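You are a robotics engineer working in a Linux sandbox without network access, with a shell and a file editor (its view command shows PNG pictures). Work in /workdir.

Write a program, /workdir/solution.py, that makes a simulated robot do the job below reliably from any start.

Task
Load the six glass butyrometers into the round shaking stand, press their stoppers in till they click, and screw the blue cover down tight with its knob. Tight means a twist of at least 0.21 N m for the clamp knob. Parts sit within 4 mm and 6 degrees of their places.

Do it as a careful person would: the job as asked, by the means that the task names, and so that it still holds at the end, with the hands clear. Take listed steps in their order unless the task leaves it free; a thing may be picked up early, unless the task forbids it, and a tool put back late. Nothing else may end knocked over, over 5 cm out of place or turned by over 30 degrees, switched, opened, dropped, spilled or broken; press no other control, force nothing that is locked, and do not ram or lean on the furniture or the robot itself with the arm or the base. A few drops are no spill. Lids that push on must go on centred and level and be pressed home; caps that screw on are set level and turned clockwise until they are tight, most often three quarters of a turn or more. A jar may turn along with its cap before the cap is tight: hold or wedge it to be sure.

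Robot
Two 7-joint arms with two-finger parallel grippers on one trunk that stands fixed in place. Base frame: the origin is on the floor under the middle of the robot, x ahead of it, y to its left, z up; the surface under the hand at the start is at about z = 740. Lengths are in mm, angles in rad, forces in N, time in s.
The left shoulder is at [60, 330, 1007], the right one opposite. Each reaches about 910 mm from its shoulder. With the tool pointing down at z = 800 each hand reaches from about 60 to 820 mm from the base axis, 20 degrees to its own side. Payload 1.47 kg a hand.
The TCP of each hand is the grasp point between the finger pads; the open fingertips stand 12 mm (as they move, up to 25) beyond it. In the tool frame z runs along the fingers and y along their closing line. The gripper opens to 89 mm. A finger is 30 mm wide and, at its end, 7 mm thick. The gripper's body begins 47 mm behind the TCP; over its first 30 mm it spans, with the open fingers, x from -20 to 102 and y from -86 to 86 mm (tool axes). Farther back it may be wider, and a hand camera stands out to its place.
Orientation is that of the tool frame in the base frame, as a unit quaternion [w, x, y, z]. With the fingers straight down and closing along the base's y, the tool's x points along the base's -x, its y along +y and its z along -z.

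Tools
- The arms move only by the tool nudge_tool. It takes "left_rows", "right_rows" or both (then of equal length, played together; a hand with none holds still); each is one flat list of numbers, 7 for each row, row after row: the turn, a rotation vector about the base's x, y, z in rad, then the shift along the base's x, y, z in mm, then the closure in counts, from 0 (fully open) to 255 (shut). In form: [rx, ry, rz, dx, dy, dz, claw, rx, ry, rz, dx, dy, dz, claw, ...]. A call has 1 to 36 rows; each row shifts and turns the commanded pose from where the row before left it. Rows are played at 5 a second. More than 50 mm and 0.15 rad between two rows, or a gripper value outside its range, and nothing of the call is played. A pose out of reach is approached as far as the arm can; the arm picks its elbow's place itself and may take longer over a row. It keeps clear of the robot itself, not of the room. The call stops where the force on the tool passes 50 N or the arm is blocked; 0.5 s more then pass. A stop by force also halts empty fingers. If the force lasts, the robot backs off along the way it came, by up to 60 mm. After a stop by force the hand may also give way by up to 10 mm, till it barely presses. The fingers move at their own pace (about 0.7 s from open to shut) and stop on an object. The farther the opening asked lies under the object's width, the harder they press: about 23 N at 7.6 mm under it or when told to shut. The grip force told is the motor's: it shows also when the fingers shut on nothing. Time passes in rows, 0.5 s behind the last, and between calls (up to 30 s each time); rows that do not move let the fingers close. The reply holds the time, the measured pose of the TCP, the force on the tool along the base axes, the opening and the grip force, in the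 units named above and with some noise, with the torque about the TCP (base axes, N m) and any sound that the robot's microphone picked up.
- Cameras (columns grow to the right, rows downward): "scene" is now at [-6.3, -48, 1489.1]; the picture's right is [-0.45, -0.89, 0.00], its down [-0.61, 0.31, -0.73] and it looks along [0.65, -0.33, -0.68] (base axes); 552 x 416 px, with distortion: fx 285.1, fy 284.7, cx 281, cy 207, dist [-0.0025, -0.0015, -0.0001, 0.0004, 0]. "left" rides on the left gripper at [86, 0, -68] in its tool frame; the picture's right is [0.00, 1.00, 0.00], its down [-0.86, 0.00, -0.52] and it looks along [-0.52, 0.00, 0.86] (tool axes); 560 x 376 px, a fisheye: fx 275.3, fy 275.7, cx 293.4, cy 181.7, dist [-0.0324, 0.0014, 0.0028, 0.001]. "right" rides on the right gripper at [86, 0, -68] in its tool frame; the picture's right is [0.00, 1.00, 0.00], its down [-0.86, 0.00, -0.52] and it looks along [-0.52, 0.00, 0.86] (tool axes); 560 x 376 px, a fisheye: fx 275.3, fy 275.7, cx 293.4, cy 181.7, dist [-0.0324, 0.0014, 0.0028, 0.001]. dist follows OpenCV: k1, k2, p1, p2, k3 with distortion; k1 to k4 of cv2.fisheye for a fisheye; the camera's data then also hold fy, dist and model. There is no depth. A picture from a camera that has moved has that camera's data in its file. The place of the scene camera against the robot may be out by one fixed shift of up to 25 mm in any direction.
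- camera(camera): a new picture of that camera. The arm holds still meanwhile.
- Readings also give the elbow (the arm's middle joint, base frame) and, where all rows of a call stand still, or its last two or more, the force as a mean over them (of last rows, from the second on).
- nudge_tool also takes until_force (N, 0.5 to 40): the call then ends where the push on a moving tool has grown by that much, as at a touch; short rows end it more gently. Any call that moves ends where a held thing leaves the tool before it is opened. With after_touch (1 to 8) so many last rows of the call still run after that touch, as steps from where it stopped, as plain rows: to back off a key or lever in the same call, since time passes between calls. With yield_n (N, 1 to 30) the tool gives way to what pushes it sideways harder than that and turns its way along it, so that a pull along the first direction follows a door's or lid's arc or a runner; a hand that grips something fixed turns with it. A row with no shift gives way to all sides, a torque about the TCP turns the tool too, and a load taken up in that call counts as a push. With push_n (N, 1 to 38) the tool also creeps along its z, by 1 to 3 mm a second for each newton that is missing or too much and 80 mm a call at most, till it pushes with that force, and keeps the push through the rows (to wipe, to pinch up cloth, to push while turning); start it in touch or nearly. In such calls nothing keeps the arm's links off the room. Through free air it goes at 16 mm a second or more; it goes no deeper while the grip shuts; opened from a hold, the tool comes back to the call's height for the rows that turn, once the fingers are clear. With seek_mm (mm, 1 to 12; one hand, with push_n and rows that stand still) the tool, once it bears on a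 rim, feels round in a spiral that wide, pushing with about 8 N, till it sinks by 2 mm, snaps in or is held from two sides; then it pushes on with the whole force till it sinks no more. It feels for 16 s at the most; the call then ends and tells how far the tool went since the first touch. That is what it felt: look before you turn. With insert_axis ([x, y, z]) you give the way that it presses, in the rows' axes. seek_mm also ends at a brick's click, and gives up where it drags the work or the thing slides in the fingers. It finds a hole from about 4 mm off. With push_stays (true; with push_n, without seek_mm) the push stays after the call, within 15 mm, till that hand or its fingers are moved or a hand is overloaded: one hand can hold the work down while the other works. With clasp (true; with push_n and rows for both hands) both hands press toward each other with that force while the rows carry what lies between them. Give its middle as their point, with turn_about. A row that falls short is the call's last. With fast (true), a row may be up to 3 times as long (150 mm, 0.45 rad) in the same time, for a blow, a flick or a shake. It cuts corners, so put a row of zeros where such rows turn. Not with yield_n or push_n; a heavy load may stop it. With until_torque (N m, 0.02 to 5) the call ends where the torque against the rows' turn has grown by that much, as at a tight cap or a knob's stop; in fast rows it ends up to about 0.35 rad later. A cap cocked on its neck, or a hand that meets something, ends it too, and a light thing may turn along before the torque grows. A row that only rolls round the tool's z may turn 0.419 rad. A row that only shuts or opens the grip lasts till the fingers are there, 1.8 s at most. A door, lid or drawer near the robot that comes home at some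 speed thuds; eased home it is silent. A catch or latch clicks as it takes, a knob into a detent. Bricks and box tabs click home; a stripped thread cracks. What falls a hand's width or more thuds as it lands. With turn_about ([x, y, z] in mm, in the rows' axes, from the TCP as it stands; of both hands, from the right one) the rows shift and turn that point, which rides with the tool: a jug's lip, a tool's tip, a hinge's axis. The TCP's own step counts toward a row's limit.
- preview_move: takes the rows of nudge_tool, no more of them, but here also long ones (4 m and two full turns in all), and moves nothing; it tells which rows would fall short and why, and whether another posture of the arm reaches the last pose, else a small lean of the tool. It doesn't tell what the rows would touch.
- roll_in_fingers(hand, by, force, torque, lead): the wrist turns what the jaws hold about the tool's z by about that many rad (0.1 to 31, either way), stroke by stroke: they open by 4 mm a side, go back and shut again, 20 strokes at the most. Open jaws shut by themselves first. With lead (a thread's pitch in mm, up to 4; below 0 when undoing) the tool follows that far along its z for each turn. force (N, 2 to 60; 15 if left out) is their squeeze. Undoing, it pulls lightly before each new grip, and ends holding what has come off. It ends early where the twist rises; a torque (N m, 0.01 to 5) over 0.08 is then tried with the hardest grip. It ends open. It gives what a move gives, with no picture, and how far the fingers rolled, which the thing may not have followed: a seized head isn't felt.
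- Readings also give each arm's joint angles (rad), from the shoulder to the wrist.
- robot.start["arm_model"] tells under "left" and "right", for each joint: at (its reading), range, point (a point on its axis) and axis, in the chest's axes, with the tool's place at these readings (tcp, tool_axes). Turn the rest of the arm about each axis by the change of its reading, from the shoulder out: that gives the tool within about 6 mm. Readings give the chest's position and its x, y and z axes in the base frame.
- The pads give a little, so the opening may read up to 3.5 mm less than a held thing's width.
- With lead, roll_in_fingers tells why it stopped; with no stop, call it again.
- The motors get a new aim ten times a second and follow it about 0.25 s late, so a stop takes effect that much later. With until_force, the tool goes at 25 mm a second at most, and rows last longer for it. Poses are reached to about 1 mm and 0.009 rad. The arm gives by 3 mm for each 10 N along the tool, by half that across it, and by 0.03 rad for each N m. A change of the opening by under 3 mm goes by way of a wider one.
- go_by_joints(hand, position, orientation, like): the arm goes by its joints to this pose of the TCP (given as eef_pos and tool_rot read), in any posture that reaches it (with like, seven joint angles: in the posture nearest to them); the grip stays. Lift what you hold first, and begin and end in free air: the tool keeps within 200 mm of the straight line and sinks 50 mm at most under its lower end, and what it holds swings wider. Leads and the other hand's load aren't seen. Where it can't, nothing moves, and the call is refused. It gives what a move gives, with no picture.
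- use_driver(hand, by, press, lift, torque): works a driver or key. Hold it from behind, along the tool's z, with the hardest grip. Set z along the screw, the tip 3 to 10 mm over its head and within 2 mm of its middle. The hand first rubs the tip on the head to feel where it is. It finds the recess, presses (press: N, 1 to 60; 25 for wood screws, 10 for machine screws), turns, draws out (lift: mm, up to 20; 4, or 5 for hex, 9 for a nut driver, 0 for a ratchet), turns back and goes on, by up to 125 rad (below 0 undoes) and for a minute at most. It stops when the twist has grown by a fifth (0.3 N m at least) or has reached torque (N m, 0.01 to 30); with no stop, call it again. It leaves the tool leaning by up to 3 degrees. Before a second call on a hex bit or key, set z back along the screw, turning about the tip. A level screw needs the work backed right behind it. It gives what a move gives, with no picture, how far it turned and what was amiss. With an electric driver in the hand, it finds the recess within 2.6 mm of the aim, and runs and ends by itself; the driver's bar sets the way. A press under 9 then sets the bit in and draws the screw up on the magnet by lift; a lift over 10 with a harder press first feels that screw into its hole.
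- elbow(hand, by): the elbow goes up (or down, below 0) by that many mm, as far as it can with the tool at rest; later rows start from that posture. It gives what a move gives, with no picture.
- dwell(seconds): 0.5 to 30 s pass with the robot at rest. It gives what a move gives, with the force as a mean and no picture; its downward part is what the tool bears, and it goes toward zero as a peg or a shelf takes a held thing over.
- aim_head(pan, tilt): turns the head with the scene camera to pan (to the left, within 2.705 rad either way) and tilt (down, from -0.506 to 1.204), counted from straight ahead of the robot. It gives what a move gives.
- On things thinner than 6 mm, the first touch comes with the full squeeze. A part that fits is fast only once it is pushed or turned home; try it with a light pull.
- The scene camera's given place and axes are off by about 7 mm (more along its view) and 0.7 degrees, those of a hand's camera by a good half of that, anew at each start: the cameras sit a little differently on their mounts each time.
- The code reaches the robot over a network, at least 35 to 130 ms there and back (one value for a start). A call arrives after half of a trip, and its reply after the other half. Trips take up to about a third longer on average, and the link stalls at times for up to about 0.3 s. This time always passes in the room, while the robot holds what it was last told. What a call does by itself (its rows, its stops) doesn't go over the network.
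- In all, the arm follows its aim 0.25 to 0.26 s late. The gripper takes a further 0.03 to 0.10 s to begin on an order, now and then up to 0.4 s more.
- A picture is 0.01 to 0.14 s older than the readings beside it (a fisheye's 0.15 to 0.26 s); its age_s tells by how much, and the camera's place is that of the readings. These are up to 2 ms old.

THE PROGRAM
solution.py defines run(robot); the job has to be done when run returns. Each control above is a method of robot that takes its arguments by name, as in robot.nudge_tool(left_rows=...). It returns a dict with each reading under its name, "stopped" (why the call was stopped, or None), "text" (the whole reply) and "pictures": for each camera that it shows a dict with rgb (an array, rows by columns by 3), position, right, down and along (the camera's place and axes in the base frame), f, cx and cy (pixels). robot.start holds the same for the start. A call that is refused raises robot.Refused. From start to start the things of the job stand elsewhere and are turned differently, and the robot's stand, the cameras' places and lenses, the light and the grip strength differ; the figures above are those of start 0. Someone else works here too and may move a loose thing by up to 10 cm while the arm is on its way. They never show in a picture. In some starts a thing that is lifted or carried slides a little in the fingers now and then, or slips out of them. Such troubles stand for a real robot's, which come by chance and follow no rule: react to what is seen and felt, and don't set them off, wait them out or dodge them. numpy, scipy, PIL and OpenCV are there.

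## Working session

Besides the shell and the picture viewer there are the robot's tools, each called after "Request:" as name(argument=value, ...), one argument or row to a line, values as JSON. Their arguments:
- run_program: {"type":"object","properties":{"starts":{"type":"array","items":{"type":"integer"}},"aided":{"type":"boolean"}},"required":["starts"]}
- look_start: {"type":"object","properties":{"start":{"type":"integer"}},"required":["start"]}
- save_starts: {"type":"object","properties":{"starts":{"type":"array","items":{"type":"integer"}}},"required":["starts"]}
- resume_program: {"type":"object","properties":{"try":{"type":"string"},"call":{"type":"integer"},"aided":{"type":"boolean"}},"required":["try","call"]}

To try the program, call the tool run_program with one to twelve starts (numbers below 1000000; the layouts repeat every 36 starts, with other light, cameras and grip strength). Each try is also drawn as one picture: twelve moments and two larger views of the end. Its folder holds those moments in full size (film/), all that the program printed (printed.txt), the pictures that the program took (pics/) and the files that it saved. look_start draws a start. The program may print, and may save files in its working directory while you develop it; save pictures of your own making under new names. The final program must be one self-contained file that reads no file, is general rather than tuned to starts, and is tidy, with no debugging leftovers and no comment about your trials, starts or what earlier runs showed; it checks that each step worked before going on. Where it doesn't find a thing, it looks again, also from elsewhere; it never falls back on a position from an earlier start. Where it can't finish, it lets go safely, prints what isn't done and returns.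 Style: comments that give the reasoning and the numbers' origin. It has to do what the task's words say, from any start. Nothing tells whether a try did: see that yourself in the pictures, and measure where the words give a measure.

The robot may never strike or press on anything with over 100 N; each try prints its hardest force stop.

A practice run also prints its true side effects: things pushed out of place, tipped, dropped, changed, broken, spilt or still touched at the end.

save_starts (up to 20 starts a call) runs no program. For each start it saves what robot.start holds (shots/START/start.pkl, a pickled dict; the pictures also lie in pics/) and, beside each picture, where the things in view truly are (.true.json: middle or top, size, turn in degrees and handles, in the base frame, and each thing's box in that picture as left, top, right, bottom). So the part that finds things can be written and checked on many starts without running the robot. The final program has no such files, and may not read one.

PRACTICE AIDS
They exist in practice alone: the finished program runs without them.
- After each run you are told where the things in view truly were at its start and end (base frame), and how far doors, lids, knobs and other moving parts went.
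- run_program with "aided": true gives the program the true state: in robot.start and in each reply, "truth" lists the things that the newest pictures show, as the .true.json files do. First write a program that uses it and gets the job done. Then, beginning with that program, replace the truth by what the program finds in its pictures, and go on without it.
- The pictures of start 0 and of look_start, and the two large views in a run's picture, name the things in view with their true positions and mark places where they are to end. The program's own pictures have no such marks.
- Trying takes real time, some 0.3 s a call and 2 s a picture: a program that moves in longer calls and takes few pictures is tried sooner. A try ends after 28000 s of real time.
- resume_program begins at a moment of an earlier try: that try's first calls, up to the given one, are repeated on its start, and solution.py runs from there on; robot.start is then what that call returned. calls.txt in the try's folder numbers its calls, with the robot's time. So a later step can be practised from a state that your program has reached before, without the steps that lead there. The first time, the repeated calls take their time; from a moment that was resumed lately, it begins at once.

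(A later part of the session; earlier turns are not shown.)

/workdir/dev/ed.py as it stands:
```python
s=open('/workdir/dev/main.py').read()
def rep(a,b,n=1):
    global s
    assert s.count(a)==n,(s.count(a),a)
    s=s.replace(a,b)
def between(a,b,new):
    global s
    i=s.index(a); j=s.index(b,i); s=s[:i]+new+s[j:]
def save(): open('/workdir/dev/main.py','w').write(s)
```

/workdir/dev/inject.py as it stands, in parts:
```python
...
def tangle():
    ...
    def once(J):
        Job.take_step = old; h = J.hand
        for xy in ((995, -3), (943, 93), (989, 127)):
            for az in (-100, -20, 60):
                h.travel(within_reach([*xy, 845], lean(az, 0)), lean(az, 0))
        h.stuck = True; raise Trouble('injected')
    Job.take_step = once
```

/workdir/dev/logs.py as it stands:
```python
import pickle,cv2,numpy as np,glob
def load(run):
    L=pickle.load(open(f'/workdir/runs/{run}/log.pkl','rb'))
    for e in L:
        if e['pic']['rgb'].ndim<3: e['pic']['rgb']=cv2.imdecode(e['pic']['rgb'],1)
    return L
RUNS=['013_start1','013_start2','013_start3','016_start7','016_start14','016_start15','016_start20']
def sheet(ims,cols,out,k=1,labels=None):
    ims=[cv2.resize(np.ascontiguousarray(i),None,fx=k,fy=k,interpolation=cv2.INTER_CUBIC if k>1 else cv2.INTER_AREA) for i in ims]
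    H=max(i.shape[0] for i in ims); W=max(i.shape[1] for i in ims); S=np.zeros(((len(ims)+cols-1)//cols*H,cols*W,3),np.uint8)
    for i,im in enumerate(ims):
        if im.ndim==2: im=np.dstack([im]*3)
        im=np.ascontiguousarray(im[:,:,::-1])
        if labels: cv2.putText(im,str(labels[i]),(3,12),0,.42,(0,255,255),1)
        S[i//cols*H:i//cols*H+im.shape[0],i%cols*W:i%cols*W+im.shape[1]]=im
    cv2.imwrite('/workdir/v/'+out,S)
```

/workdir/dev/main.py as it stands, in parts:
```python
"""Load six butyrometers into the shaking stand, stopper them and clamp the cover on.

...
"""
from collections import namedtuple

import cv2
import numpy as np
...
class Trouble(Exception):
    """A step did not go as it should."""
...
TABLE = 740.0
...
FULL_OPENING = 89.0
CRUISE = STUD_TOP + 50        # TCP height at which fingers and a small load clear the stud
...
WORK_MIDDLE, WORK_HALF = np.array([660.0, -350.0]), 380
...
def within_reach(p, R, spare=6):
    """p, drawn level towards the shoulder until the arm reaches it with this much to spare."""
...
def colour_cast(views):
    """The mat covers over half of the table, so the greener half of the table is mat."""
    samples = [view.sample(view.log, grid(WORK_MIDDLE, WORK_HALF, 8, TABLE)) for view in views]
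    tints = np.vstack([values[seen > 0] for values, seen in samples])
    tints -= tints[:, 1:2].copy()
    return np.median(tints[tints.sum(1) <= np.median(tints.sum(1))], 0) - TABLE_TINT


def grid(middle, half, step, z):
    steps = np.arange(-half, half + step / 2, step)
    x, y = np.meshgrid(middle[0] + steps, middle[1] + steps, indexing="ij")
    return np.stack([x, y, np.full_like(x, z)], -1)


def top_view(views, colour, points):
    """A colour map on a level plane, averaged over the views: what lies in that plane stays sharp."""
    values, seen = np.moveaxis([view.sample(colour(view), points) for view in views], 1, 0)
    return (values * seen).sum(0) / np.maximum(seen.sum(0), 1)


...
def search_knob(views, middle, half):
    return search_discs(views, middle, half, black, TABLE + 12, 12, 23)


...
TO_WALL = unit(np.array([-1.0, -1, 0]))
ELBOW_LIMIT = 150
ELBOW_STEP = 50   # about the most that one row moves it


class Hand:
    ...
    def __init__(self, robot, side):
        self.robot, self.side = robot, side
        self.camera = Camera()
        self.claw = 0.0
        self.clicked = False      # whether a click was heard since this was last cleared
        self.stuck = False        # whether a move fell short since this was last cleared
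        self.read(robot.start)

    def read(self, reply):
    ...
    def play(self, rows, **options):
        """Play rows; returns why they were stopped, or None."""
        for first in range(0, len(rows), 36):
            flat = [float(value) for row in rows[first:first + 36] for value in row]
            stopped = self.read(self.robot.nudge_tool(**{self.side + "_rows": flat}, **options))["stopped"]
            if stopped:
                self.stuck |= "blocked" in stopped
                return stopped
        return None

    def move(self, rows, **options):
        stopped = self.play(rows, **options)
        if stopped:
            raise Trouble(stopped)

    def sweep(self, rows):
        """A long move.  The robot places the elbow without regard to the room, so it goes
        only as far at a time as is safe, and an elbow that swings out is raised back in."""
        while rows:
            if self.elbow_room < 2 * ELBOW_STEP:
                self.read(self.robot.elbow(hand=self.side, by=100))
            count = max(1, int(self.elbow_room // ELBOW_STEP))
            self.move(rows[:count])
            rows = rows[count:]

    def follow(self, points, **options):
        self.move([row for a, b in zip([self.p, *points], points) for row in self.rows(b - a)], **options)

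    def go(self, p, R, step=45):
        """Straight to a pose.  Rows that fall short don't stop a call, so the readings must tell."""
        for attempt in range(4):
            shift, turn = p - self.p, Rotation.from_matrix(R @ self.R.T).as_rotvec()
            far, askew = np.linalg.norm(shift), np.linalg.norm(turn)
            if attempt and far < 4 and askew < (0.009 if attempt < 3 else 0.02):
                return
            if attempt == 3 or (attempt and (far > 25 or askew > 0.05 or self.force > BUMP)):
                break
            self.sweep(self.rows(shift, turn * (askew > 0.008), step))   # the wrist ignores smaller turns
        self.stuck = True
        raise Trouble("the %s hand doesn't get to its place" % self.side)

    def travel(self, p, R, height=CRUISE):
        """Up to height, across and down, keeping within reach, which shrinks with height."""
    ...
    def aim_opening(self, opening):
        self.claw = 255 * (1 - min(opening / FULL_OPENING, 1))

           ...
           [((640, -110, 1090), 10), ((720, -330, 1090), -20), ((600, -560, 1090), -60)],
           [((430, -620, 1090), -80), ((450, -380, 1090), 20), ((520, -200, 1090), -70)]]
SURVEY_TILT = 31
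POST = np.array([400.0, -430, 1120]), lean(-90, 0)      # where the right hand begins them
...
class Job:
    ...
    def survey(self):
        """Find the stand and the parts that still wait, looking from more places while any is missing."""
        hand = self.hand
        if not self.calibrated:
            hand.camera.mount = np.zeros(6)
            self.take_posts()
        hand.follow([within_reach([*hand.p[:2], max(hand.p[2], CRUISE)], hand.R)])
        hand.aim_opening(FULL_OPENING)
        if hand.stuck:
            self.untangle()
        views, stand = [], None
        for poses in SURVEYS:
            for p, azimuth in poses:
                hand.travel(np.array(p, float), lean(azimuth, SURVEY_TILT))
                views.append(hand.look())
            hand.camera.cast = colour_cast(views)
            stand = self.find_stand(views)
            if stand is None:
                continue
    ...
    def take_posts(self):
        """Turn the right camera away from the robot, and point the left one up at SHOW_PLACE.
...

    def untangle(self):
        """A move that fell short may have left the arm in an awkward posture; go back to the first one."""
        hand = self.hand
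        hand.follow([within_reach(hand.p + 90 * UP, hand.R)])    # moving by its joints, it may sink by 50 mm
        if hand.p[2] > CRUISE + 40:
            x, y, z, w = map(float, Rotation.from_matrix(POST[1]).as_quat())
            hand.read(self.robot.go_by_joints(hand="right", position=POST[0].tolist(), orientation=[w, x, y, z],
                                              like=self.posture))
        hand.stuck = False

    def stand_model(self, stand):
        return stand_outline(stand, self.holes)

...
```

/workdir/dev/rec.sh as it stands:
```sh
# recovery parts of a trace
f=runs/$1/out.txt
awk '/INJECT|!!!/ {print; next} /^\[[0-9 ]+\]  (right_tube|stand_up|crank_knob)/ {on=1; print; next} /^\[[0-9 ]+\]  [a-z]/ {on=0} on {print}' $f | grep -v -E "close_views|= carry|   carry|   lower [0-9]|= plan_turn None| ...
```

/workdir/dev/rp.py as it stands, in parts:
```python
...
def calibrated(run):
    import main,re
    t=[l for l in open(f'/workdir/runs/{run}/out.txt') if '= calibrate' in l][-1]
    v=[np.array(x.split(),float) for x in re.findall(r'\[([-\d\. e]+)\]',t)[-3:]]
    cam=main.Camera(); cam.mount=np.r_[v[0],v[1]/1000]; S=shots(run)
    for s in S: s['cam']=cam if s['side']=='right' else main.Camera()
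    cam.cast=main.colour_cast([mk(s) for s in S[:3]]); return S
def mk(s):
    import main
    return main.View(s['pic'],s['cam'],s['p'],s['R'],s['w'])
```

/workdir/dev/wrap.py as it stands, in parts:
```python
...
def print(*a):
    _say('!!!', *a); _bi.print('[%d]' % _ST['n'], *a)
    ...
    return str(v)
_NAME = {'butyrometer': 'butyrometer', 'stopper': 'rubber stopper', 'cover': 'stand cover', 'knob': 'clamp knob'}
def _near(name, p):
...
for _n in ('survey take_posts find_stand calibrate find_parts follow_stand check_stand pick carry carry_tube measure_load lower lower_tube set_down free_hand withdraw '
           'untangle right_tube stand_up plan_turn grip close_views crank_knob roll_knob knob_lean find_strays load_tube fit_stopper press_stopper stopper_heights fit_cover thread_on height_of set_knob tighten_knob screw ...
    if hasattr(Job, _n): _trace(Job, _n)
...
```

```bash
cd /workdir && cut -c1-170 runs/030_start9/out.txt | head -130
```

```text
[0 0]  pose (470, -470, 1130) -30
[1 323]     [ 720. -244. 1042.] [ 235. -230. 1225.] 344 [-2.449, -0.613, 2.339, 1.225, 0.346, 1.22, 0.316] []
[2 326]     [ 533. -415. 1107.] [  19. -431. 1282.] 50 [-2.272, 0.494, 2.363, 2.098, -0.684, 1.072, 0.798] []
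[3 327]     [ 534. -414. 1107.] [  15. -374. 1295.] 87 [-2.754, 0.358, 2.721, 2.121, -0.424, 0.955, 0.616] []
[4 328]     [ 501. -441. 1118.] [ -23. -399. 1282.] 43 [-2.683, 0.518, 2.639, 2.197, -0.553, 0.993, 0.667] []
[5 329]     [ 501. -442. 1118.] [ -22. -375. 1289.] 60 [-2.847, 0.482, 2.758, 2.204, -0.457, 0.956, 0.593] []
[6 330]     [ 469. -470. 1131.] [ -57. -400. 1271.] 18 [-2.782, 0.627, 2.676, 2.251, -0.574, 1.012, 0.627] []
[6 330]  pose (560, -350, 1130) -30
[7 331]     [ 470. -470. 1131.] [ -55. -371. 1282.] 40 [-2.955, 0.585, 2.796, 2.262, -0.461, 0.962, 0.541] []
[8 332]     [ 492. -441. 1133.] [ -33. -386. 1282.] 44 [-2.796, 0.538, 2.742, 2.206, -0.525, 0.993, 0.661] []
[9 334]     [ 492. -441. 1133.] [ -33. -350. 1291.] 70 [-3.037, 0.501, 2.92, 2.218, -0.386, 0.939, 0.557] []
[10 335]     [ 515. -412. 1131.] [ -11. -363. 1296.] 77 [-2.885, 0.442, 2.866, 2.166, -0.45, 0.958, 0.677] []
[11 336]     [ 515. -412. 1131.] [ -11. -363. 1296.] 77 [-2.885, 0.442, 2.866, 2.166, -0.45, 0.958, 0.675] []
[12 337]     [ 536. -383. 1131.] [  10. -375. 1297.] 83 [-2.721, 0.379, 2.789, 2.098, -0.504, 0.988, 0.777] []
[13 338]     [ 536. -382. 1131.] [  12. -373. 1294.] 86 [-2.723, 0.379, 2.789, 2.101, -0.503, 0.986, 0.777] []
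[14 339]     [ 557. -353. 1130.] [  33. -376. 1300.] 99 [-2.55, 0.312, 2.695, 2.03, -0.539, 1.011, 0.859] []
[15 340]     [ 557. -353. 1130.] [  33. -376. 1300.] 99 [-2.55, 0.312, 2.695, 2.03, -0.539, 1.011, 0.859] []
[16 342]     [ 561. -349. 1131.] [  41. -371. 1302.] 108 [-2.543, 0.295, 2.693, 2.014, -0.534, 1.011, 0.86] []
[16 342]  pose (640, -230, 1120) -30
[17 343]     [ 600. -289. 1124.] [  85. -342. 1301.] 159 [-2.372, 0.119, 2.609, 1.866, -0.497, 1.021, 0.939] []
[18 345]     [ 638. -230. 1121.] [ 127. -297. 1294.] 221 [-2.307, -0.084, 2.581, 1.679, -0.391, 1.038, 0.946] []
[18 345]  pose (640, -110, 1090) 10
[19 347]     [ 642. -133. 1094.] [ 126. -288. 1292.] 226 [-2.236, -0.099, 2.585, 1.778, -0.166, 0.77, 0.417] []
[20 348]     [ 644. -108. 1088.] [ 133. -284. 1292.] 234 [-2.232, -0.129, 2.595, 1.77, -0.063, 0.733, 0.244] []
[21 349]     [ 639. -110. 1089.] [ 132. -287. 1294.] 231 [-2.224, -0.108, 2.59, 1.789, -0.077, 0.731, 0.255] []
[21 349]  pose (720, -330, 1090) -20
[22 350]     [ 693. -256. 1091.] [ 155. -286. 1285.] 249 [-2.372, -0.202, 2.47, 1.693, -0.044, 0.77, 0.335] []
[23 351]     [ 720. -330. 1090.] [ 184. -279. 1273.] 274 [-2.487, -0.318, 2.429, 1.573, 0.033, 0.813, 0.349] []
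[23 351]  pose (600, -560, 1090) -60
[24 353]     [ 619. -521. 1095.] [ 134. -324. 1296.] 207 [-2.384, -0.108, 2.112, 1.78, -0.302, 0.897, 0.824] []
[25 354]     [ 601. -559. 1093.] [ 136. -328. 1296.] 205 [-2.482, -0.11, 2.149, 1.775, -0.333, 0.92, 0.885] []
[25 354]  pose (430, -620, 1090) -80
[26 355]     [ 464. -607. 1091.] [  14. -408. 1290.] 62 [-2.546, 0.398, 2.285, 2.058, -0.846, 1.185, 1.337] []
[27 356]     [ 464. -608. 1091.] [  19. -384. 1296.] 83 [-2.738, 0.328, 2.423, 2.065, -0.757, 1.126, 1.279] []
[28 357]     [ 429. -621. 1089.] [  -8. -404. 1289.] 50 [-2.697, 0.449, 2.384, 2.117, -0.853, 1.206, 1.36] []
[28 357]  pose (450, -380, 1090) 20
[29 358]     [ 429. -622. 1089.] [   0. -382. 1295.] 71 [-2.883, 0.386, 2.517, 2.126, -0.768, 1.141, 1.302] []
[30 359]     [ 430. -603. 1090.] [ -21. -393. 1286.] 48 [-2.803, 0.485, 2.491, 2.185, -0.822, 1.14, 1.246] []
[31 360]     [ 430. -603. 1090.] [ -18. -370. 1292.] 66 [-2.988, 0.433, 2.625, 2.194, -0.735, 1.075, 1.185] []
[32 361]     [ 432. -586. 1088.] [ -38. -384. 1284.] 43 [-2.896, 0.517, 2.574, 2.248, -0.778, 1.058, 1.115] []
[33 362]     [ 432. -586. 1088.] [ -30. -363. 1288.] 63 [-3.046, 0.478, 2.683, 2.257, -0.7, 1.007, 1.063] []
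[34 363]     [ 433. -567. 1088.] [ -50. -374. 1281.] 41 [-2.962, 0.555, 2.642, 2.302, -0.728, 0.998, 0.991] []
[35 364]     [ 433. -566. 1088.] [ -50. -374. 1281.] 41 [-2.962, 0.555, 2.642, 2.302, -0.726, 1.0, 0.993] []
[36 365]     [ 436. -548. 1087.] [ -66. -396. 1270.] 15 [-2.862, 0.632, 2.588, 2.339, -0.759, 0.997, 0.918] []
[37 366]     [ 436. -548. 1088.] [ -61. -376. 1274.] 32 [-2.969, 0.599, 2.663, 2.344, -0.691, 0.956, 0.869] []
[38 367]     [ 436. -530. 1088.] [ -76. -392. 1264.] 10 [-2.876, 0.675, 2.611, 2.377, -0.716, 0.96, 0.787] []
[39 368]     [ 436. -531. 1088.] [ -72. -375. 1271.] 25 [-2.971, 0.646, 2.674, 2.384, -0.649, 0.922, 0.738] []
[40 369]     [ 437. -511. 1089.] [ -88. -395. 1260.] -1 [-2.88, 0.712, 2.628, 2.41, -0.665, 0.929, 0.658] []
[41 370]     [ 437. -512. 1089.] [ -84. -374. 1264.] 17 [-2.985, 0.679, 2.698, 2.417, -0.579, 0.885, 0.585] []
[42 370]     [ 437. -492. 1090.] [ -90. -399. 1253.] -5 [-2.875, 0.747, 2.641, 2.436, -0.604, 0.904, 0.515] []
[43 371]     [ 438. -492. 1090.] [ -86. -379. 1259.] 12 [-2.974, 0.714, 2.707, 2.443, -0.522, 0.869, 0.454] []
[44 372]     [ 440. -473. 1090.] [ -95. -398. 1247.] -8 [-2.861, 0.766, 2.642, 2.454, -0.543, 0.883, 0.375] []
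[45 373]     [ 440. -474. 1090.] [ -96. -382. 1259.] 3 [-2.969, 0.733, 2.716, 2.463, -0.449, 0.846, 0.302] []
[46 374]     [ 441. -456. 1090.] [ -99. -404. 1246.] -14 [-2.847, 0.784, 2.644, 2.464, -0.476, 0.873, 0.234] []
[47 375]     [ 441. -456. 1090.] [ -97. -384. 1256.] 1 [-2.946, 0.75, 2.712, 2.471, -0.382, 0.841, 0.162] []
[48 376]     [ 444. -438. 1089.] [-102. -409. 1248.] -21 [-2.822, 0.791, 2.637, 2.471, -0.41, 0.862, 0.091] []
[49 377]     [ 444. -439. 1089.] [-101. -388. 1250.] -5 [-2.92, 0.757, 2.705, 2.478, -0.316, 0.836, 0.019] []
[50 378]     [ 445. -419. 1089.] [ -93. -414. 1246.] -17 [-2.794, 0.792, 2.634, 2.468, -0.332, 0.871, -0.054] []
[51 379]     [ 445. -420. 1089.] [ -92. -363. 1259.] 19 [-3.047, 0.717, 2.817, 2.477, -0.089, 0.833, -0.244] []
[52 380]     [ 447. -400. 1088.] [ -91. -385. 1255.] 4 [-2.916, 0.737, 2.737, 2.47, -0.113, 0.853, -0.314] []
[53 381]     [ 447. -401. 1088.] [ -92. -366. 1260.] 16 [-3.005, 0.714, 2.805, 2.47, -0.03, 0.85, -0.379] []
[54 381]     [ 449. -381. 1089.] [ -88. -388. 1257.] 4 [-2.887, 0.726, 2.735, 2.456, -0.042, 0.874, -0.454] []
[54 381]  pose (520, -200, 1090) -70
[55 382]     [ 449. -381. 1089.] [ -85. -372. 1263.] 17 [-2.978, 0.702, 2.803, 2.454, 0.038, 0.876, -0.518] []
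[56 383]     [ 453. -366. 1089.] [ -86. -365. 1262.] 22 [-2.993, 0.703, 2.882, 2.48, -0.012, 0.829, -0.305] []
[57 384]     [ 453. -366. 1089.] [ -86. -365. 1262.] 22 [-2.991, 0.703, 2.88, 2.48, -0.012, 0.829, -0.309] []
[58 385]     [ 459. -351. 1090.] [ -86. -362. 1269.] 24 [-2.99, 0.691, 2.946, 2.484, -0.086, 0.799, -0.079] []
[59 386]     [ 459. -351. 1090.] [ -86. -362. 1269.] 24 [-2.99, 0.691, 2.946, 2.485, -0.084, 0.799, -0.08] []
[60 387]     [ 465. -335. 1089.] [ -78. -356. 1272.] 34 [-2.991, 0.663, 3.018, 2.475, -0.168, 0.794, 0.162] []
[61 388]     [ 465. -335. 1089.] [ -78. -356. 1272.] 34 [-2.99, 0.663, 3.016, 2.475, -0.168, 0.792, 0.159] []
[62 389]     [ 471. -319. 1091.] [ -66. -360. 1276.] 40 [-2.957, 0.627, 3.06, 2.443, -0.264, 0.819, 0.41] []
[63 390]     [ 471. -319. 1090.] [ -66. -360. 1276.] 40 [-2.957, 0.627, 3.061, 2.443, -0.264, 0.817, 0.414] []
[64 391]     [ 477. -304. 1090.] [ -51. -365. 1281.] 47 [-2.876, 0.578, 3.06, 2.398, -0.384, 0.869, 0.672] []
[65 392]     [ 477. -304. 1090.] [ -51. -365. 1281.] 47 [-2.876, 0.579, 3.06, 2.398, -0.382, 0.869, 0.672] []
[66 392]     [ 484. -290. 1090.] [ -33. -363. 1288.] 61 [-2.826, 0.517, 3.081, 2.342, -0.468, 0.93, 0.904] []
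[67 393]     [ 484. -290. 1090.] [ -33. -363. 1289.] 61 [-2.826, 0.518, 3.081, 2.342, -0.468, 0.93, 0.902] []
[68 394]     [ 489. -275. 1091.] [ -12. -364. 1298.] 75 [-2.751, 0.445, 3.079, 2.265, -0.532, 1.025, 1.11] []
[69 395]     [ 489. -275. 1090.] [  -9. -360. 1292.] 80 [-2.751, 0.443, 3.079, 2.265, -0.532, 1.025, 1.108] []
[70 396]     [ 495. -260. 1090.] [  11. -357. 1300.] 96 [-2.688, 0.36, 3.079, 2.18, -0.564, 1.117, 1.29] []
[71 397]     [ 495. -259. 1090.] [  11. -357. 1300.] 96 [-2.688, 0.361, 3.081, 2.18, -0.564, 1.117, 1.288] []
[72 398]     [ 500. -243. 1092.] [  36. -347. 1304.] 121 [-2.632, 0.276, 3.081, 2.084, -0.576, 1.216, 1.452] []
[73 399]     [ 512. -212. 1091.] [  87. -317. 1303.] 178 [-2.562, 0.08, 3.079, 1.861, -0.552, 1.41, 1.717] []
[74 400]     [ 519. -198. 1092.] [ 110. -300. 1298.] 206 [-2.536, -0.026, 3.077, 1.724, -0.531, 1.515, 1.827] []
[74 400]  tube
[75 402]     [ 482. -352. 1066.] [  21. -427. 1287.] 54 [-2.265, 0.494, 2.525, 2.206, -0.681, 1.243, 1.269] []
[76 403]     [ 482. -352. 1065.] [   9. -404. 1294.] 62 [-2.447, 0.445, 2.66, 2.217, -0.6, 1.189, 1.206] []
[77 404]     [ 472. -392. 1059.] [ -10. -419. 1283.] 38 [-2.47, 0.527, 2.576, 2.269, -0.614, 1.152, 1.018] []
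[78 405]     [ 473. -391. 1059.] [ -13. -393. 1291.] 54 [-2.637, 0.483, 2.705, 2.276, -0.531, 1.107, 0.951] []
[79 406]     [ 464. -429. 1052.] [ -23. -428. 1274.] 22 [-2.52, 0.576, 2.508, 2.295, -0.595, 1.115, 0.799] []
[80 407]     [ 464. -429. 1052.] [ -23. -356. 1293.] 73 [-3.0, 0.464, 2.88, 2.318, -0.333, 1.007, 0.593] []
[81 408]     [ 454. -468. 1046.] [ -29. -382. 1288.] 50 [-2.866, 0.499, 2.649, 2.314, -0.37, 1.016, 0.414] []
[82 409]     [ 454. -468. 1046.] [ -29. -382. 1288.] 50 [-2.868, 0.499, 2.653, 2.314, -0.37, 1.014, 0.415] []
[83 410]     [ 444. -506. 1038.] [ -33. -408. 1279.] 29 [-2.716, 0.545, 2.421, 2.285, -0.428, 1.045, 0.257] []
[84 411]     [ 444. -506. 1038.] [ -32. -396. 1287.] 39 [-2.813, 0.506, 2.496, 2.29, -0.363, 1.025, 0.208] []
[85 413]     [ 440. -506. 1041.] [ -34. -396. 1282.] 37 [-2.819, 0.524, 2.501, 2.292, -0.37, 1.038, 0.209] []
[85 413]  far
[86 414]     [ 440. -506. 1041.] [ -30. -381. 1287.] 51 [-2.904, 0.494, 2.567, 2.295, -0.314, 1.023, 0.166] []
[87 415]     [ 470. -478. 1042.] [ -11. -390. 1289.] 57 [-2.744, 0.445, 2.505, 2.243, -0.34, 1.021, 0.269] []
[88 416]     [ 470. -478. 1042.] [  -3. -373. 1294.] 75 [-2.909, 0.401, 2.639, 2.248, -0.251, 0.998, 0.199] []
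[89 417]     [ 499. -450. 1042.] [  19. -376. 1298.] 89 [-2.744, 0.34, 2.566, 2.189, -0.271, 0.995, 0.297] []
[90 418]     [ 499. -450. 1042.] [  19. -376. 1298.] 89 [-2.744, 0.34, 2.566, 2.189, -0.271, 0.993, 0.293] []
[91 420]     [ 530. -419. 1042.] [  47. -378. 1301.] 107 [-2.557, 0.265, 2.459, 2.114, -0.272, 0.993, 0.37] []
[92 421]     [ 590. -358. 1045.] [ 109. -336. 1303.] 180 [-2.438, 0.024, 2.421, 1.915, -0.117, 1.0, 0.382] []
[93 423]     [ 685. -273. 1040.] [ 203. -268. 1265.] 295 [-2.515, -0.391, 2.515, 1.475, 0.138, 1.101, 0.368] []
[94 425]     [ 718. -243. 1040.] [ 234. -248. 1236.] 331 [-2.553, -0.55, 2.529, 1.251, 0.213, 1.185, 0.38] []
[94 425]  pose (470, -470, 1130) -30
[95 427]     [ 533. -411. 1109.] [  17. -413. 1288.] 61 [-2.41, 0.438, 2.463, 2.101, -0.59, 1.035, 0.735] []
[96 428]     [ 533. -412. 1108.] [  14. -388. 1298.] 76 [-2.588, 0.389, 2.595, 2.11, -0.496, 0.993, 0.668] []
[97 429]     [ 503. -443. 1120.] [ -18. -424. 1281.] 28 [-2.527, 0.555, 2.529, 2.173, -0.642, 1.049, 0.73] []
[98 430]     [ 503. -442. 1120.] [ -18. -403. 1282.] 43 [-2.639, 0.517, 2.608, 2.178, -0.572, 1.012, 0.677] []
[99 431]     [ 475. -472. 1129.] [ -53. -434. 1261.] -4 [-2.574, 0.679, 2.539, 2.231, -0.712, 1.073, 0.719] []
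[100 432]     [ 475. -472. 1129.] [ -51. -384. 1278.] 33 [-2.864, 0.586, 2.723, 2.25, -0.518, 0.97, 0.579] []
[101 433]     [ 469. -471. 1130.] [ -58. -384. 1275.] 28 [-2.864, 0.609, 2.73, 2.26, -0.525, 0.983, 0.585] []
[101 433]  pose (560, -350, 1130) -30
[102 434]     [ 469. -471. 1130.] [ -58. -358. 1279.] 46 [-3.019, 0.578, 2.838, 2.269, -0.422, 0.942, 0.508] []
[103 435]     [ 490. -441. 1131.] [ -40. -379. 1284.] 45 [-2.866, 0.534, 2.794, 2.224, -0.492, 0.97, 0.637] []
[104 436]     [ 490. -440. 1130.] [ -40. -379. 1284.] 45 [-2.866, 0.534, 2.794, 2.225, -0.492, 0.969, 0.637] []
[105 437]     [ 512. -409. 1131.] [ -14. -387. 1290.] 58 [-2.702, 0.478, 2.735, 2.166, -0.552, 1.0, 0.756] []
[106 438]     [ 513. -408. 1130.] [ -13. -346. 1296.] 87 [-3.049, 0.436, 3.002, 2.18, -0.372, 0.932, 0.623] []
[107 439]     [ 536. -376. 1131.] [  11. -354. 1299.] 98 [-2.901, 0.361, 2.948, 2.108, -0.431, 0.96, 0.738] []
[108 440]     [ 536. -376. 1130.] [   6. -354. 1298.] 95 [-2.901, 0.363, 2.948, 2.11, -0.429, 0.956, 0.737] []
[109 441]     [ 558. -349. 1130.] [  35. -355. 1302.] 115 [-2.745, 0.286, 2.866, 2.033, -0.473, 0.983, 0.822] []
[109 441]  pose (640, -230, 1120) -30
[110 442]     [ 596. -291. 1126.] [  79. -343. 1304.] 155 [-2.487, 0.133, 2.719, 1.883, -0.492, 1.018, 0.93] []
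[111 443]     [ 639. -230. 1123.] [ 130. -302. 1297.] 220 [-2.414, -0.082, 2.693, 1.672, -0.403, 1.042, 0.949] []
[111 443]  pose (640, -110, 1090) 10
[112 446]     [ 641. -134. 1097.] [ 127. -292. 1298.] 224 [-2.334, -0.089, 2.686, 1.777, -0.18, 0.778, 0.424] []
[113 446]     [ 639. -112. 1092.] [ 129. -290. 1294.] 227 [-2.323, -0.101, 2.693, 1.78, -0.093, 0.744, 0.262] []
[113 446]  pose (720, -330, 1090) -20
[114 448]     [ 695. -253. 1086.] [ 156. -279. 1285.] 254 [-2.361, -0.215, 2.461, 1.695, -0.044, 0.761, 0.349] []
```

```bash
cd /workdir/dev && python - <<'E'
exec(open('ed.py').read())
rep('''ELBOW_LIMIT = 150
ELBOW_STEP = 50   # about the most that one row moves it
''','''ELBOW_STEP = 50   # about the most that one row moves it
ELBOW_LIMIT = 190 - ELBOW_STEP
''')
between('''    def sweep(self, rows):''','''    def follow(self, points''','''    def sweep(self, rows):
        """A long move.  The robot places the elbow without regard to the room, so the hand
        goes only as far at a time as is safe, and an elbow that swings out is raised."""
        while rows:
            if self.elbow_room < ELBOW_STEP:
                self.read(self.robot.elbow(hand=self.side, by=100))
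            room = self.elbow_room
            count = max(1, int(room // ELBOW_STEP))
            self.move(rows[:count])
            rows = rows[count:]
            if self.elbow_room < min(room, 0):
                raise Trouble("the elbow comes too near the wall")

''')
rep('''                self.stuck |= "blocked" in stopped
''','')
rep('''        self.stuck = False        # whether a move fell short since this was last cleared
''','')
rep('''        self.stuck = True
''','')
rep('''[((430, -620, 1090), -80), ((450, -380, 1090), 20), ((520, -200, 1090), -70)]]''','''[((450, -610, 1090), -80), ((490, -340, 1090), -90), ((520, -200, 1090), -70)]]''')
between('''        if not self.calibrated:
            hand.camera.mount = np.zeros(6)
            self.take_posts()''','''        views, stand = [], None''','''        if self.posture is None:
            self.take_posts()
        else:
            self.return_to_post()
        if not self.calibrated:
            hand.camera.mount = np.zeros(6)
''')
between('''    def untangle(self):''','''    def stand_model(self''','''    def return_to_post(self):
        """The arm may have drifted into an awkward posture, so it goes back by its joints where it can."""
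        hand, (p, R) = self.hand, POST
        hand.follow([within_reach([*hand.p[:2], p[2]], hand.R)])
        hand.aim_opening(FULL_OPENING)
        if hand.p[2] > CRUISE + 50:       # on that way it may sink by 50 mm
            x, y, z, w = map(float, Rotation.from_matrix(R).as_quat())
            with suppress(self.robot.Refused):
                hand.read(self.robot.go_by_joints(hand="right", position=p.tolist(), orientation=[w, x, y, z],
                                                  like=self.posture))
        hand.travel(p, R)

''')
rep('''from collections import namedtuple
''','''from collections import namedtuple
from contextlib import suppress
''')
save()
E
sed -i 's/untangle right_tube/return_to_post right_tube/' wrap.py
sed -i "s/h.stuck = True; raise/raise/" inject.py
grep -n "stuck" main.py; sed -n '/def survey/,/def stand_model/p' main.py
```

```text
    def survey(self):
        """Find the stand and the parts that still wait, looking from more places while any is missing."""
        hand = self.hand
        if self.posture is None:
            self.take_posts()
        else:
            self.return_to_post()
        if not self.calibrated:
            hand.camera.mount = np.zeros(6)
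        views, stand = [], None
        for poses in SURVEYS:
            for p, azimuth in poses:
                hand.travel(np.array(p, float), lean(azimuth, SURVEY_TILT))
                views.append(hand.look())
            hand.camera.cast = colour_cast(views)
            stand = self.find_stand(views)
            if stand is None:
                continue
            self.stand = stand
            if not self.calibrated:
                views = self.calibrate(views)
            self.loose = self.find_parts(views)
            if all(len(self.loose[kind]) == count for kind, count in self.wanted().items()):
                break
        if stand is None:
            raise Trouble("the stand is not to be seen")
        self.map_table(views)
        self.strays = {kind: self.find_strays(views, kind) for kind in CYLINDERS}
        self.doubted = []

    def take_posts(self):
        """Turn the right camera away from the robot, and point the left one up at SHOW_PLACE.

        The left wrist first unwinds to where the swing needs it; the way points keep
        both hands high and apart.
        """
        helper = self.helper
        helper.wind_to(-1)
        helper.go(np.array([520.0, 260, 1100]), lean(60, 0))
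        helper.go(HELPER_WAITS, HELPER_AIM)
        self.hand.travel(*POST)
        self.posture = self.hand.joints

    def return_to_post(self):
        """The arm may have drifted into an awkward posture, so it goes back by its joints where it can."""
        hand, (p, R) = self.hand, POST
        hand.follow([within_reach([*hand.p[:2], p[2]], hand.R)])
        hand.aim_opening(FULL_OPENING)
        if hand.p[2] > CRUISE + 50:       # on that way it may sink by 50 mm
            x, y, z, w = map(float, Rotation.from_matrix(R).as_quat())
            with suppress(self.robot.Refused):
                hand.read(self.robot.go_by_joints(hand="right", position=p.tolist(), orientation=[w, x, y, z],
                                                  like=self.posture))
        hand.travel(p, R)

    def stand_model(self, stand):
```

```bash
cd /workdir && sh dev/rec.sh runs/029_start22 190 | tail -60; echo ======; sh dev/rec.sh runs/029_start15 190 | tail -70
```

```text
======awk: fatal: cannot open file `runs/runs/029_start22/out.txt' for reading: No such file or directory
awk: fatal: cannot open file `runs/runs/029_start15/out.txt' for reading: No such file or directory
```

```bash
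cd /workdir && cat dev/rec.sh; sh dev/rec.sh 029_start22 190 | tail -42; echo ======; sh dev/rec.sh 029_start15 190 | tail -50
```

```text
# recovery parts of a trace
f=runs/$1/out.txt
awk '/INJECT|!!!/ {print; next} /^\[[0-9 ]+\]  (right_tube|stand_up|crank_knob)/ {on=1; print; next} /^\[[0-9 ]+\]  [a-z]/ {on=0} on {print}' $f | grep -v -E "close_views|= carry|   carry|   lower [0-9]|= plan_turn None|  plan_turn" | sed -e 's/  */ /g' -e 's/nudge_tool //' | cut -c1-${2:-230}
[70 186] !!! Trouble: injected
[422 717] INJECT knob f_lay
[452 786] !!! Trouble: the knob is not in the fingers
[481 820] stand_up knob
[498 844] fit_fallen [ 913.6 -432.6 760.8] [-0.77, 0.53, 0.35] TRUE ([539.0, -257.0, 756.0], [734.0, 777.0], 86)
[498 844] !!! Trouble: the hand has no room at the fallen knob
[527 894] stand_up knob
[545 918] fit_fallen [ 913. -431.7 760.1] [-0.77, 0.59, 0.24] TRUE ([539.0, -257.0, 756.0], [734.0, 777.0], 86)
[545 918] !!! Trouble: the hand has no room at the fallen knob
[574 965] stand_up knob
[591 987] fit_fallen [ 925. -437.9 765.4] [0.0, 0.0, 1.0] TRUE ([539.0, -257.0, 756.0], [734.0, 777.0], 86)
[591 987] !!! Trouble: the hand has no reach or no room for this
[621 1026] stand_up knob
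[638 1048] fit_fallen [ 927. -437.1 763.6] [0.15, 0.14, 0.98] TRUE ([539.0, -257.0, 756.0], [734.0, 777.0], 86)
[638 1048] !!! Trouble: the hand has no room at the fallen knob
[641 1066] !!! Not done: 1 knob(s) to put in, the knob to tighten.
======
[342 604] grip stopper 20 [ 586. -186. 765.1] [ 586.3 -185.2 778.4] R(az-120,t20)
[345 607] set_down [ 719.7 -245.1 772. ] R(az-60,t20)
[352 625] > {'until_force': 3} | row 7: touch | [] F [-1.0, -0.6, -0.1] z [719.5, -244.5, 794.4] 
[352 625] = lower True top [ 720.2 -245.4 781.1] w 19.4
[353 628] > {'push_n': 6, 'seek_mm': 3, 'insert_axis': [0, 0, -1]} | row 2: it sank and bears again, or is held from two sides | [] F [-0.7, 0.5, 0.2] z [718.9, -243.4, 786.9] ["right joints
[373 664] fit_fallen [ 720.5 -244.6 771. ] [0.0, 0.0, 1.0] TRUE ([719.0, -245.0, 759.0], [746.0, 772.0], 0)
[404 725] INJECT stopper f_drop
[407 730] !!! Trouble: the stopper is not in the fingers
[438 771] stand_up stopper
[455 810] fit_fallen [ 669.9 -231.9 742.1] [-0.0, -0.0, -1.0] TRUE ([669.0, -232.0, 753.0], [740.0, 766.0], 180)
[455 810] = plan_turn (10.8, [ 671.4 -233.5 787.3], Hold(1.41 [ 670. -232.] ax[-0.0, -0.0, -1.0] R(az-40,t20)), Hold(1.43 [ 584. -218.] ax[-0.0, -0.0, -1.0] R(az-120,t20)))
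[459 837] grip stopper 10.8 [ 669.9 -231.9 742.1] [ 671.4 -233.5 787.3] R(az-40,t20)
[462 840] set_down [ 584. -218. 740.] R(az-120,t20)
[469 860] > {'until_force': 3} | row 12: touch | [] F [0.6, 0.1, -0.2] z [582.5, -219.8, 788.1] 
[469 860] = lower True top [ 583.5 -218.2 741.9] w 10.6
[489 904] fit_fallen [ 584.3 -217.6 741.1] [-0.0, 0.0, -1.0] TRUE ([584.0, -218.0, 753.0], [740.0, 766.0], 180)
[489 904] = plan_turn (20, [ 577. -207.5 767.1], Hold(1.33 [ 584. -218.] ax[-0.0, 0.0, -1.0] R(az-55,t60)), Hold(1.40 [ 536. -250.] ax[0.5, 0.87, 0.0] R(az-120,t30)))
[493 932] grip stopper 20 [ 584.3 -217.6 741.1] [ 577. -207.5 767.1] R(az-55,t60)
[496 935] set_down [ 536. -250. 749.5] R(az-120,t30)
[498 938] > {} | row 6: the held thing left the tool | [] F [0.3, 0.5, -0.1] z [576.9, -207.5, 1040.8] 
[498 938] !!! Trouble: stopped in row 6 (right hand): the held thing left the tool; the commanded pose is now the measured one
[528 977] stand_up stopper
[547 1021] fit_fallen [ 594.5 -226. 750.5] [-0.72, 0.69, 0.0] TRUE ([603.0, -235.0, 750.0], [740.0, 760.0], 90)
[547 1021] = plan_turn (20, [ 589.6 -222.6 767. ], Hold(1.33 [ 599. -230.] ax[-0.72, 0.69, 0.0] R(az-40,t60)), Hold(1.41 [ 552. -218.] ax[-0.0, -0.0, 1.0] R(az-120,t30)))
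[551 1049] grip stopper 20 [ 594.5 -226. 750.5] [ 589.6 -222.6 767. ] R(az-40,t60)
[556 1054] set_down [ 552. -218. 772.] R(az-120,t30)
[563 1075] > {'until_force': 3} | row 17: touch | [] F [0.2, -0.1, 0.8] z [544.8, -231.0, 771.2] 
[563 1075] = lower True top [ 552.6 -217.8 765.3] w 20.1
[583 1120] fit_fallen [ 552.2 -217.7 765.1] [0.0, -0.0, 1.0] TRUE ([552.0, -218.0, 753.0], [740.0, 766.0], 0)
[583 1120] = plan_turn (20, [ 552.1 -217.6 775.6], Hold(1.48 [ 552. -218.] ax[0.0, -0.0, 1.0] R(az-120,t0)), Hold(1.47 [ 683. -208.] ax[0.0, 0.0, 1.0] R(az-15,t0)))
[588 1150] grip stopper 20 [ 552.2 -217.7 765.1] [ 552.1 -217.6 775.6] R(az-120,t0)
[591 1154] set_down [ 682.9 -208.3 772. ] R(az-15,t0)
[600 1176] > {'until_force': 3} | row 13: touch | [] F [0.4, 0.5, 0.8] z [682.0, -208.5, 783.3] 
[600 1176] = lower True top [ 682.2 -208.3 772.2] w 20.0
[620 1216] fit_fallen [ 683.2 -208.3 771.5] [0.0, -0.0, 1.0] TRUE ([682.0, -208.0, 759.0], [746.0, 772.0], 0)
[675 1308] INJECT stopper f_drop
[678 1313] !!! Trouble: the stopper is not in the fingers
[709 1352] stand_up stopper
[726 1390] fit_fallen [ 634.6 -204.2 749.7] [-0.82, 0.57, -0.0] TRUE ([644.0, -211.0, 750.0], [739.0, 761.0], 90)
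[726 1390] !!! Trouble: the hand has no room at the fallen stopper
[755 1437] stand_up stopper
[772 1474] fit_fallen [ 634.6 -204.2 750.9] [-0.82, 0.58, 0.0] TRUE ([644.0, -211.0, 750.0], [739.0, 761.0], 90)
[772 1474] !!! Trouble: the hand has no room at the fallen stopper
[802 1522] stand_up stopper
[819 1561] fit_fallen [ 634.6 -204.4 750.2] [-0.83, 0.56, 0.0] TRUE ([644.0, -211.0, 750.0], [739.0, 761.0], 90)
[819 1561] !!! Trouble: the hand has no room at the fallen stopper
[848 1606] stand_up stopper
[865 1645] fit_fallen [ 634.6 -204.3 751. ] [-0.82, 0.57, 0.0] TRUE ([644.0, -211.0, 750.0], [739.0, 761.0], 90)
[865 1645] !!! Trouble: the hand has no room at the fallen stopper
[868 1660] !!! Not done: 3 stopper(s) to put in, 1 cover(s) to put in, 1 knob(s) to put in, the knob to tighten.
```

```bash
cd /workdir && cat > dev/u8.py <<'E'
from rp import *
import main
from main import *
S=calibrated('029_start22')
ss=[s for s in S if 452<s['i']<499]
print([(s['i'],s['tag']) for s in ss])
V=[mk(s) for s in ss[:9]]
V[0].camera.cast=colour_cast(V)
print(search_knob(V,WORK_MIDDLE,WORK_HALF))
pts=grid(WORK_MIDDLE,WORK_HALF,1.5,TABLE+12)
tv=top_view(V,black,pts)
rgb=np.stack([top_view(V,lambda v:v.tone[...,c]**2,pts) for c in range(3)],-1)
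im=np.hstack([np.clip(rgb*1.3,0,255),np.repeat(tv[...,None],3,2)*255]).astype(np.uint8)[::-1,::-1]
cv2.imwrite('/workdir/v/a.png',np.vstack([im[...,::-1],np.hstack([cv2.resize(s['pic']['rgb'][...,::-1],(338,227)) for s in ss[9:12]]+[np.zeros((227,im.shape[1]-1014,3),np.uint8)])]))
print([ (t['name'],t['centre']) for s in ss[:9] for t in s['truth'] if t['name'] not in('butyrometer','rubber stopper')][:14])
E
cd dev && python u8.py
```

```text
[(457, '/survey'), (460, '/survey'), (463, '/survey'), (466, '/survey'), (469, '/survey'), (472, '/survey'), (475, '/survey'), (478, '/survey'), (481, '/survey'), (486, '/stand_up/close_views'), (492, '/stand_up/close_views'), (498, '/stand_up/close_views')]
[array([996.,  -2.]), array([ 538., -258.]), array([ 444., -250.]), array([ 914., -436.]), array([ 646., -408.])]
[('shaking stand', [707.0, -418.0, 865.0]), ('stand cover', [707.0, -419.0, 960.0]), ('clamp knob', [539.0, -257.0, 756.0]), ('shaking stand', [707.0, -418.0, 865.0]), ('stand cover', [707.0, -419.0, 960.0]), ('clamp knob', [539.0, -257.0, 756.0]), ('shaking stand', [707.0, -418.0, 865.0]), ('stand cover', [707.0, -419.0, 960.0]), ('clamp knob', [539.0, -257.0, 756.0]), ('shaking stand', [707.0, -418.0, 865.0]), ('stand cover', [707.0, -419.0, 960.0]), ('clamp knob', [539.0, -257.0, 756.0]), ('shaking stand', [707.0, -418.0, 865.0]), ('stand cover', [707.0, -419.0, 960.0])]
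```

View /workdir/v/a.png

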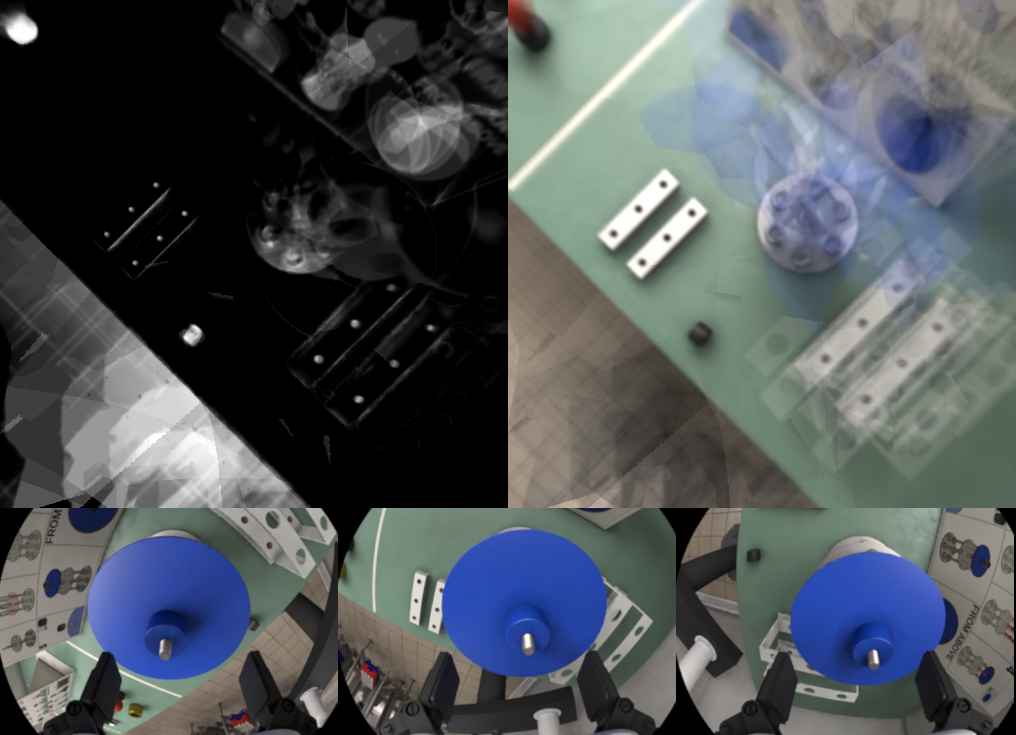

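```bash
cd /workdir && for r in $(ls runs | grep -E "^02[0-9]"); do f=runs/$r/out.txt; [ -f $f ] && awk -v r=$r '/INJECT/ {inj=1; next} /!!!/ { if (inj) {inj=0; next}; if ($0 !~ /Done:/) print r, substr($0,1,110)}' $f; done | grep -v "no room" | head -70; ls runs | grep -E "^02[0-9]" | wc -l
```

```text
020_start10 [200 258]  !!! Trouble: the butyrometer is not in the fingers
020_start10 [471 585]  !!! Trouble: the knob is not where it was
020_start13 [426 552]  !!! Trouble: the knob is not where it was
020_start16 [185 254]  !!! Trouble: stopped in row 5 (right hand): the held thing left the tool; the commanded pose is now
020_start16 [217 292]  !!! Trouble: no butyrometer is to be seen
020_start16 [247 334]  !!! Trouble: no butyrometer is to be seen
020_start16 [277 377]  !!! Trouble: no butyrometer is to be seen
020_start16 [307 422]  !!! Trouble: no butyrometer is to be seen
020_start16 [309 429]  !!! Not done: 1 butyrometer(s) to put in, 6 stopper(s) to put in, 1 cover(s) to put in, 1 knob(s) t
020_start17 [131 166]  !!! Trouble: the butyrometer is not in the fingers
020_start17 [189 231]  !!! Trouble: stopped in row 3 (right hand): the held thing left the tool; the commanded pose is now
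020_start21 [34 49]  !!! Trouble: the views of the stand don't agree
024_start2 [147 199]  !!! Trouble: the butyrometer is not in the fingers
024_start2 [387 487]  !!! Trouble: the cover doesn't lie as it should
024_start26 [367 456]  !!! Trouble: stopped in row 6 (right hand): the held thing left the tool; the commanded pose is now
024_start29 [402 510]  !!! Trouble: the knob is not where it was
024_start32 [89 137]  !!! Trouble: stopped in row 3 (right hand): the held thing left the tool; the commanded pose is now 
024_start32 [189 271]  !!! Trouble: the butyrometer is not in the fingers
024_start35 [383 488]  !!! Trouble: stopped in row 3 (right hand): the held thing left the tool; the commanded pose is now
027_start0 [549 681]  !!! Trouble: the knob is not where it was
027_start14 [240 333]  !!! Trouble: stopped in row 1 (right hand): the held thing left the tool; the commanded pose is now
027_start20 [44 70]  !!! Trouble: stopped in row 5 (right hand): the held thing left the tool; the commanded pose is now t
027_start20 [581 760]  !!! Trouble: the knob is not where it was
027_start22 [505 737]  !!! Trouble: the stopper is not in the fingers
027_start22 [572 850]  !!! Not done: 1 stopper(s) to put in, 1 cover(s) to put in, 1 knob(s) to put in, the knob to tighte
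027_start25 [740 1053]  !!! Not done: 1 knob(s) to put in, the knob to tighten.
027_start5 [362 504]  !!! Trouble: the stopper is not in the fingers
027_start5 [419 590]  !!! Trouble: the stopper is not in the fingers
027_start5 [474 675]  !!! Trouble: the stopper is not in the fingers
027_start5 [528 760]  !!! Trouble: the stopper is not in the fingers
027_start5 [531 765]  !!! Not done: 5 stopper(s) to put in, 1 cover(s) to put in, 1 knob(s) to put in, the knob to tighte
027_start8 [223 296]  !!! Trouble: the butyrometer is not in the fingers
027_start8 [479 651]  !!! Trouble: the stopper is not in the fingers
028_start12 [671 955]  !!! Trouble: the cover is not where it was
028_start22 [678 969]  !!! Trouble: the right hand doesn't get to its place
028_start22 [748 1063]  !!! Trouble: the right hand doesn't get to its place
028_start22 [752 1069]  !!! Trouble: the right hand doesn't get to its place
028_start22 [755 1072]  !!! Trouble: the right hand doesn't get to its place
028_start22 [757 1074]   !!! Trouble while withdrawing: the right hand doesn't get to its place
028_start22 [757 1074]  !!! Not done: 1 knob(s) to put in, the knob to tighten.
028_start25 [761 1126]  !!! Trouble: the knob is not where it was
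028_start25 [777 1143]  !!! Trouble: the knob is not where it was
028_start25 [793 1160]  !!! Trouble: the knob is not where it was
028_start25 [809 1180]  !!! Trouble: the knob is not where it was
028_start25 [812 1185]  !!! Not done: 1 knob(s) to put in, the knob to tighten.
028_start5 [440 652]  !!! Trouble: the right hand doesn't get to its place
028_start5 [488 731]  !!! Trouble: the right hand doesn't get to its place
028_start9 [385 544]  !!! Trouble: stopped in row 1 (right hand): the force on the tool passed its limit at 55 N (the rea
028_start9 [444 629]  !!! Trouble: stopped in row 1 (right hand): the force on the tool passed its limit at 62 N (the rea
028_start9 [499 716]  !!! Trouble: stopped in row 1 (right hand): the force on the tool passed its limit at 66 N (the rea
028_start9 [554 806]  !!! Trouble: stopped in row 1 (right hand): the force on the tool passed its limit at 76 N (the rea
028_start9 [558 812]  !!! Not done: 6 stopper(s) to put in, 1 cover(s) to put in, 1 knob(s) to put in, the knob to tighte
029_start15 [67 100]  !!! Trouble: stopped in row 4 (right hand): the held thing left the tool; the commanded pose is now 
029_start15 [498 938]  !!! Trouble: stopped in row 6 (right hand): the held thing left the tool; the commanded pose is now
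029_start15 [868 1660]  !!! Not done: 3 stopper(s) to put in, 1 cover(s) to put in, 1 knob(s) to put in, the knob to tight
029_start22 [70 186]  !!! Trouble: injected
029_start22 [641 1066]  !!! Not done: 1 knob(s) to put in, the knob to tighten.
029_start9 [242 352]  !!! Trouble: stopped in row 8 (right hand): the arm was blocked; the commanded pose is now the meas
029_start9 [269 386]  !!! Trouble: stopped in row 7 (right hand): the arm was blocked (forearm on something outside); the
029_start9 [293 418]  !!! Trouble: stopped in row 7 (right hand): the arm was blocked (forearm on something outside); the
029_start9 [320 455]  !!! Trouble: stopped in row 7 (right hand): the arm was blocked (forearm on something outside); the
029_start9 [322 459]   !!! Trouble while withdrawing: stopped in row 2 (right hand): the arm was blocked (forearm on some
029_start9 [322 459]  !!! Not done: 6 stopper(s) to put in, 1 cover(s) to put in, 1 knob(s) to put in, the knob to tighte
61
```

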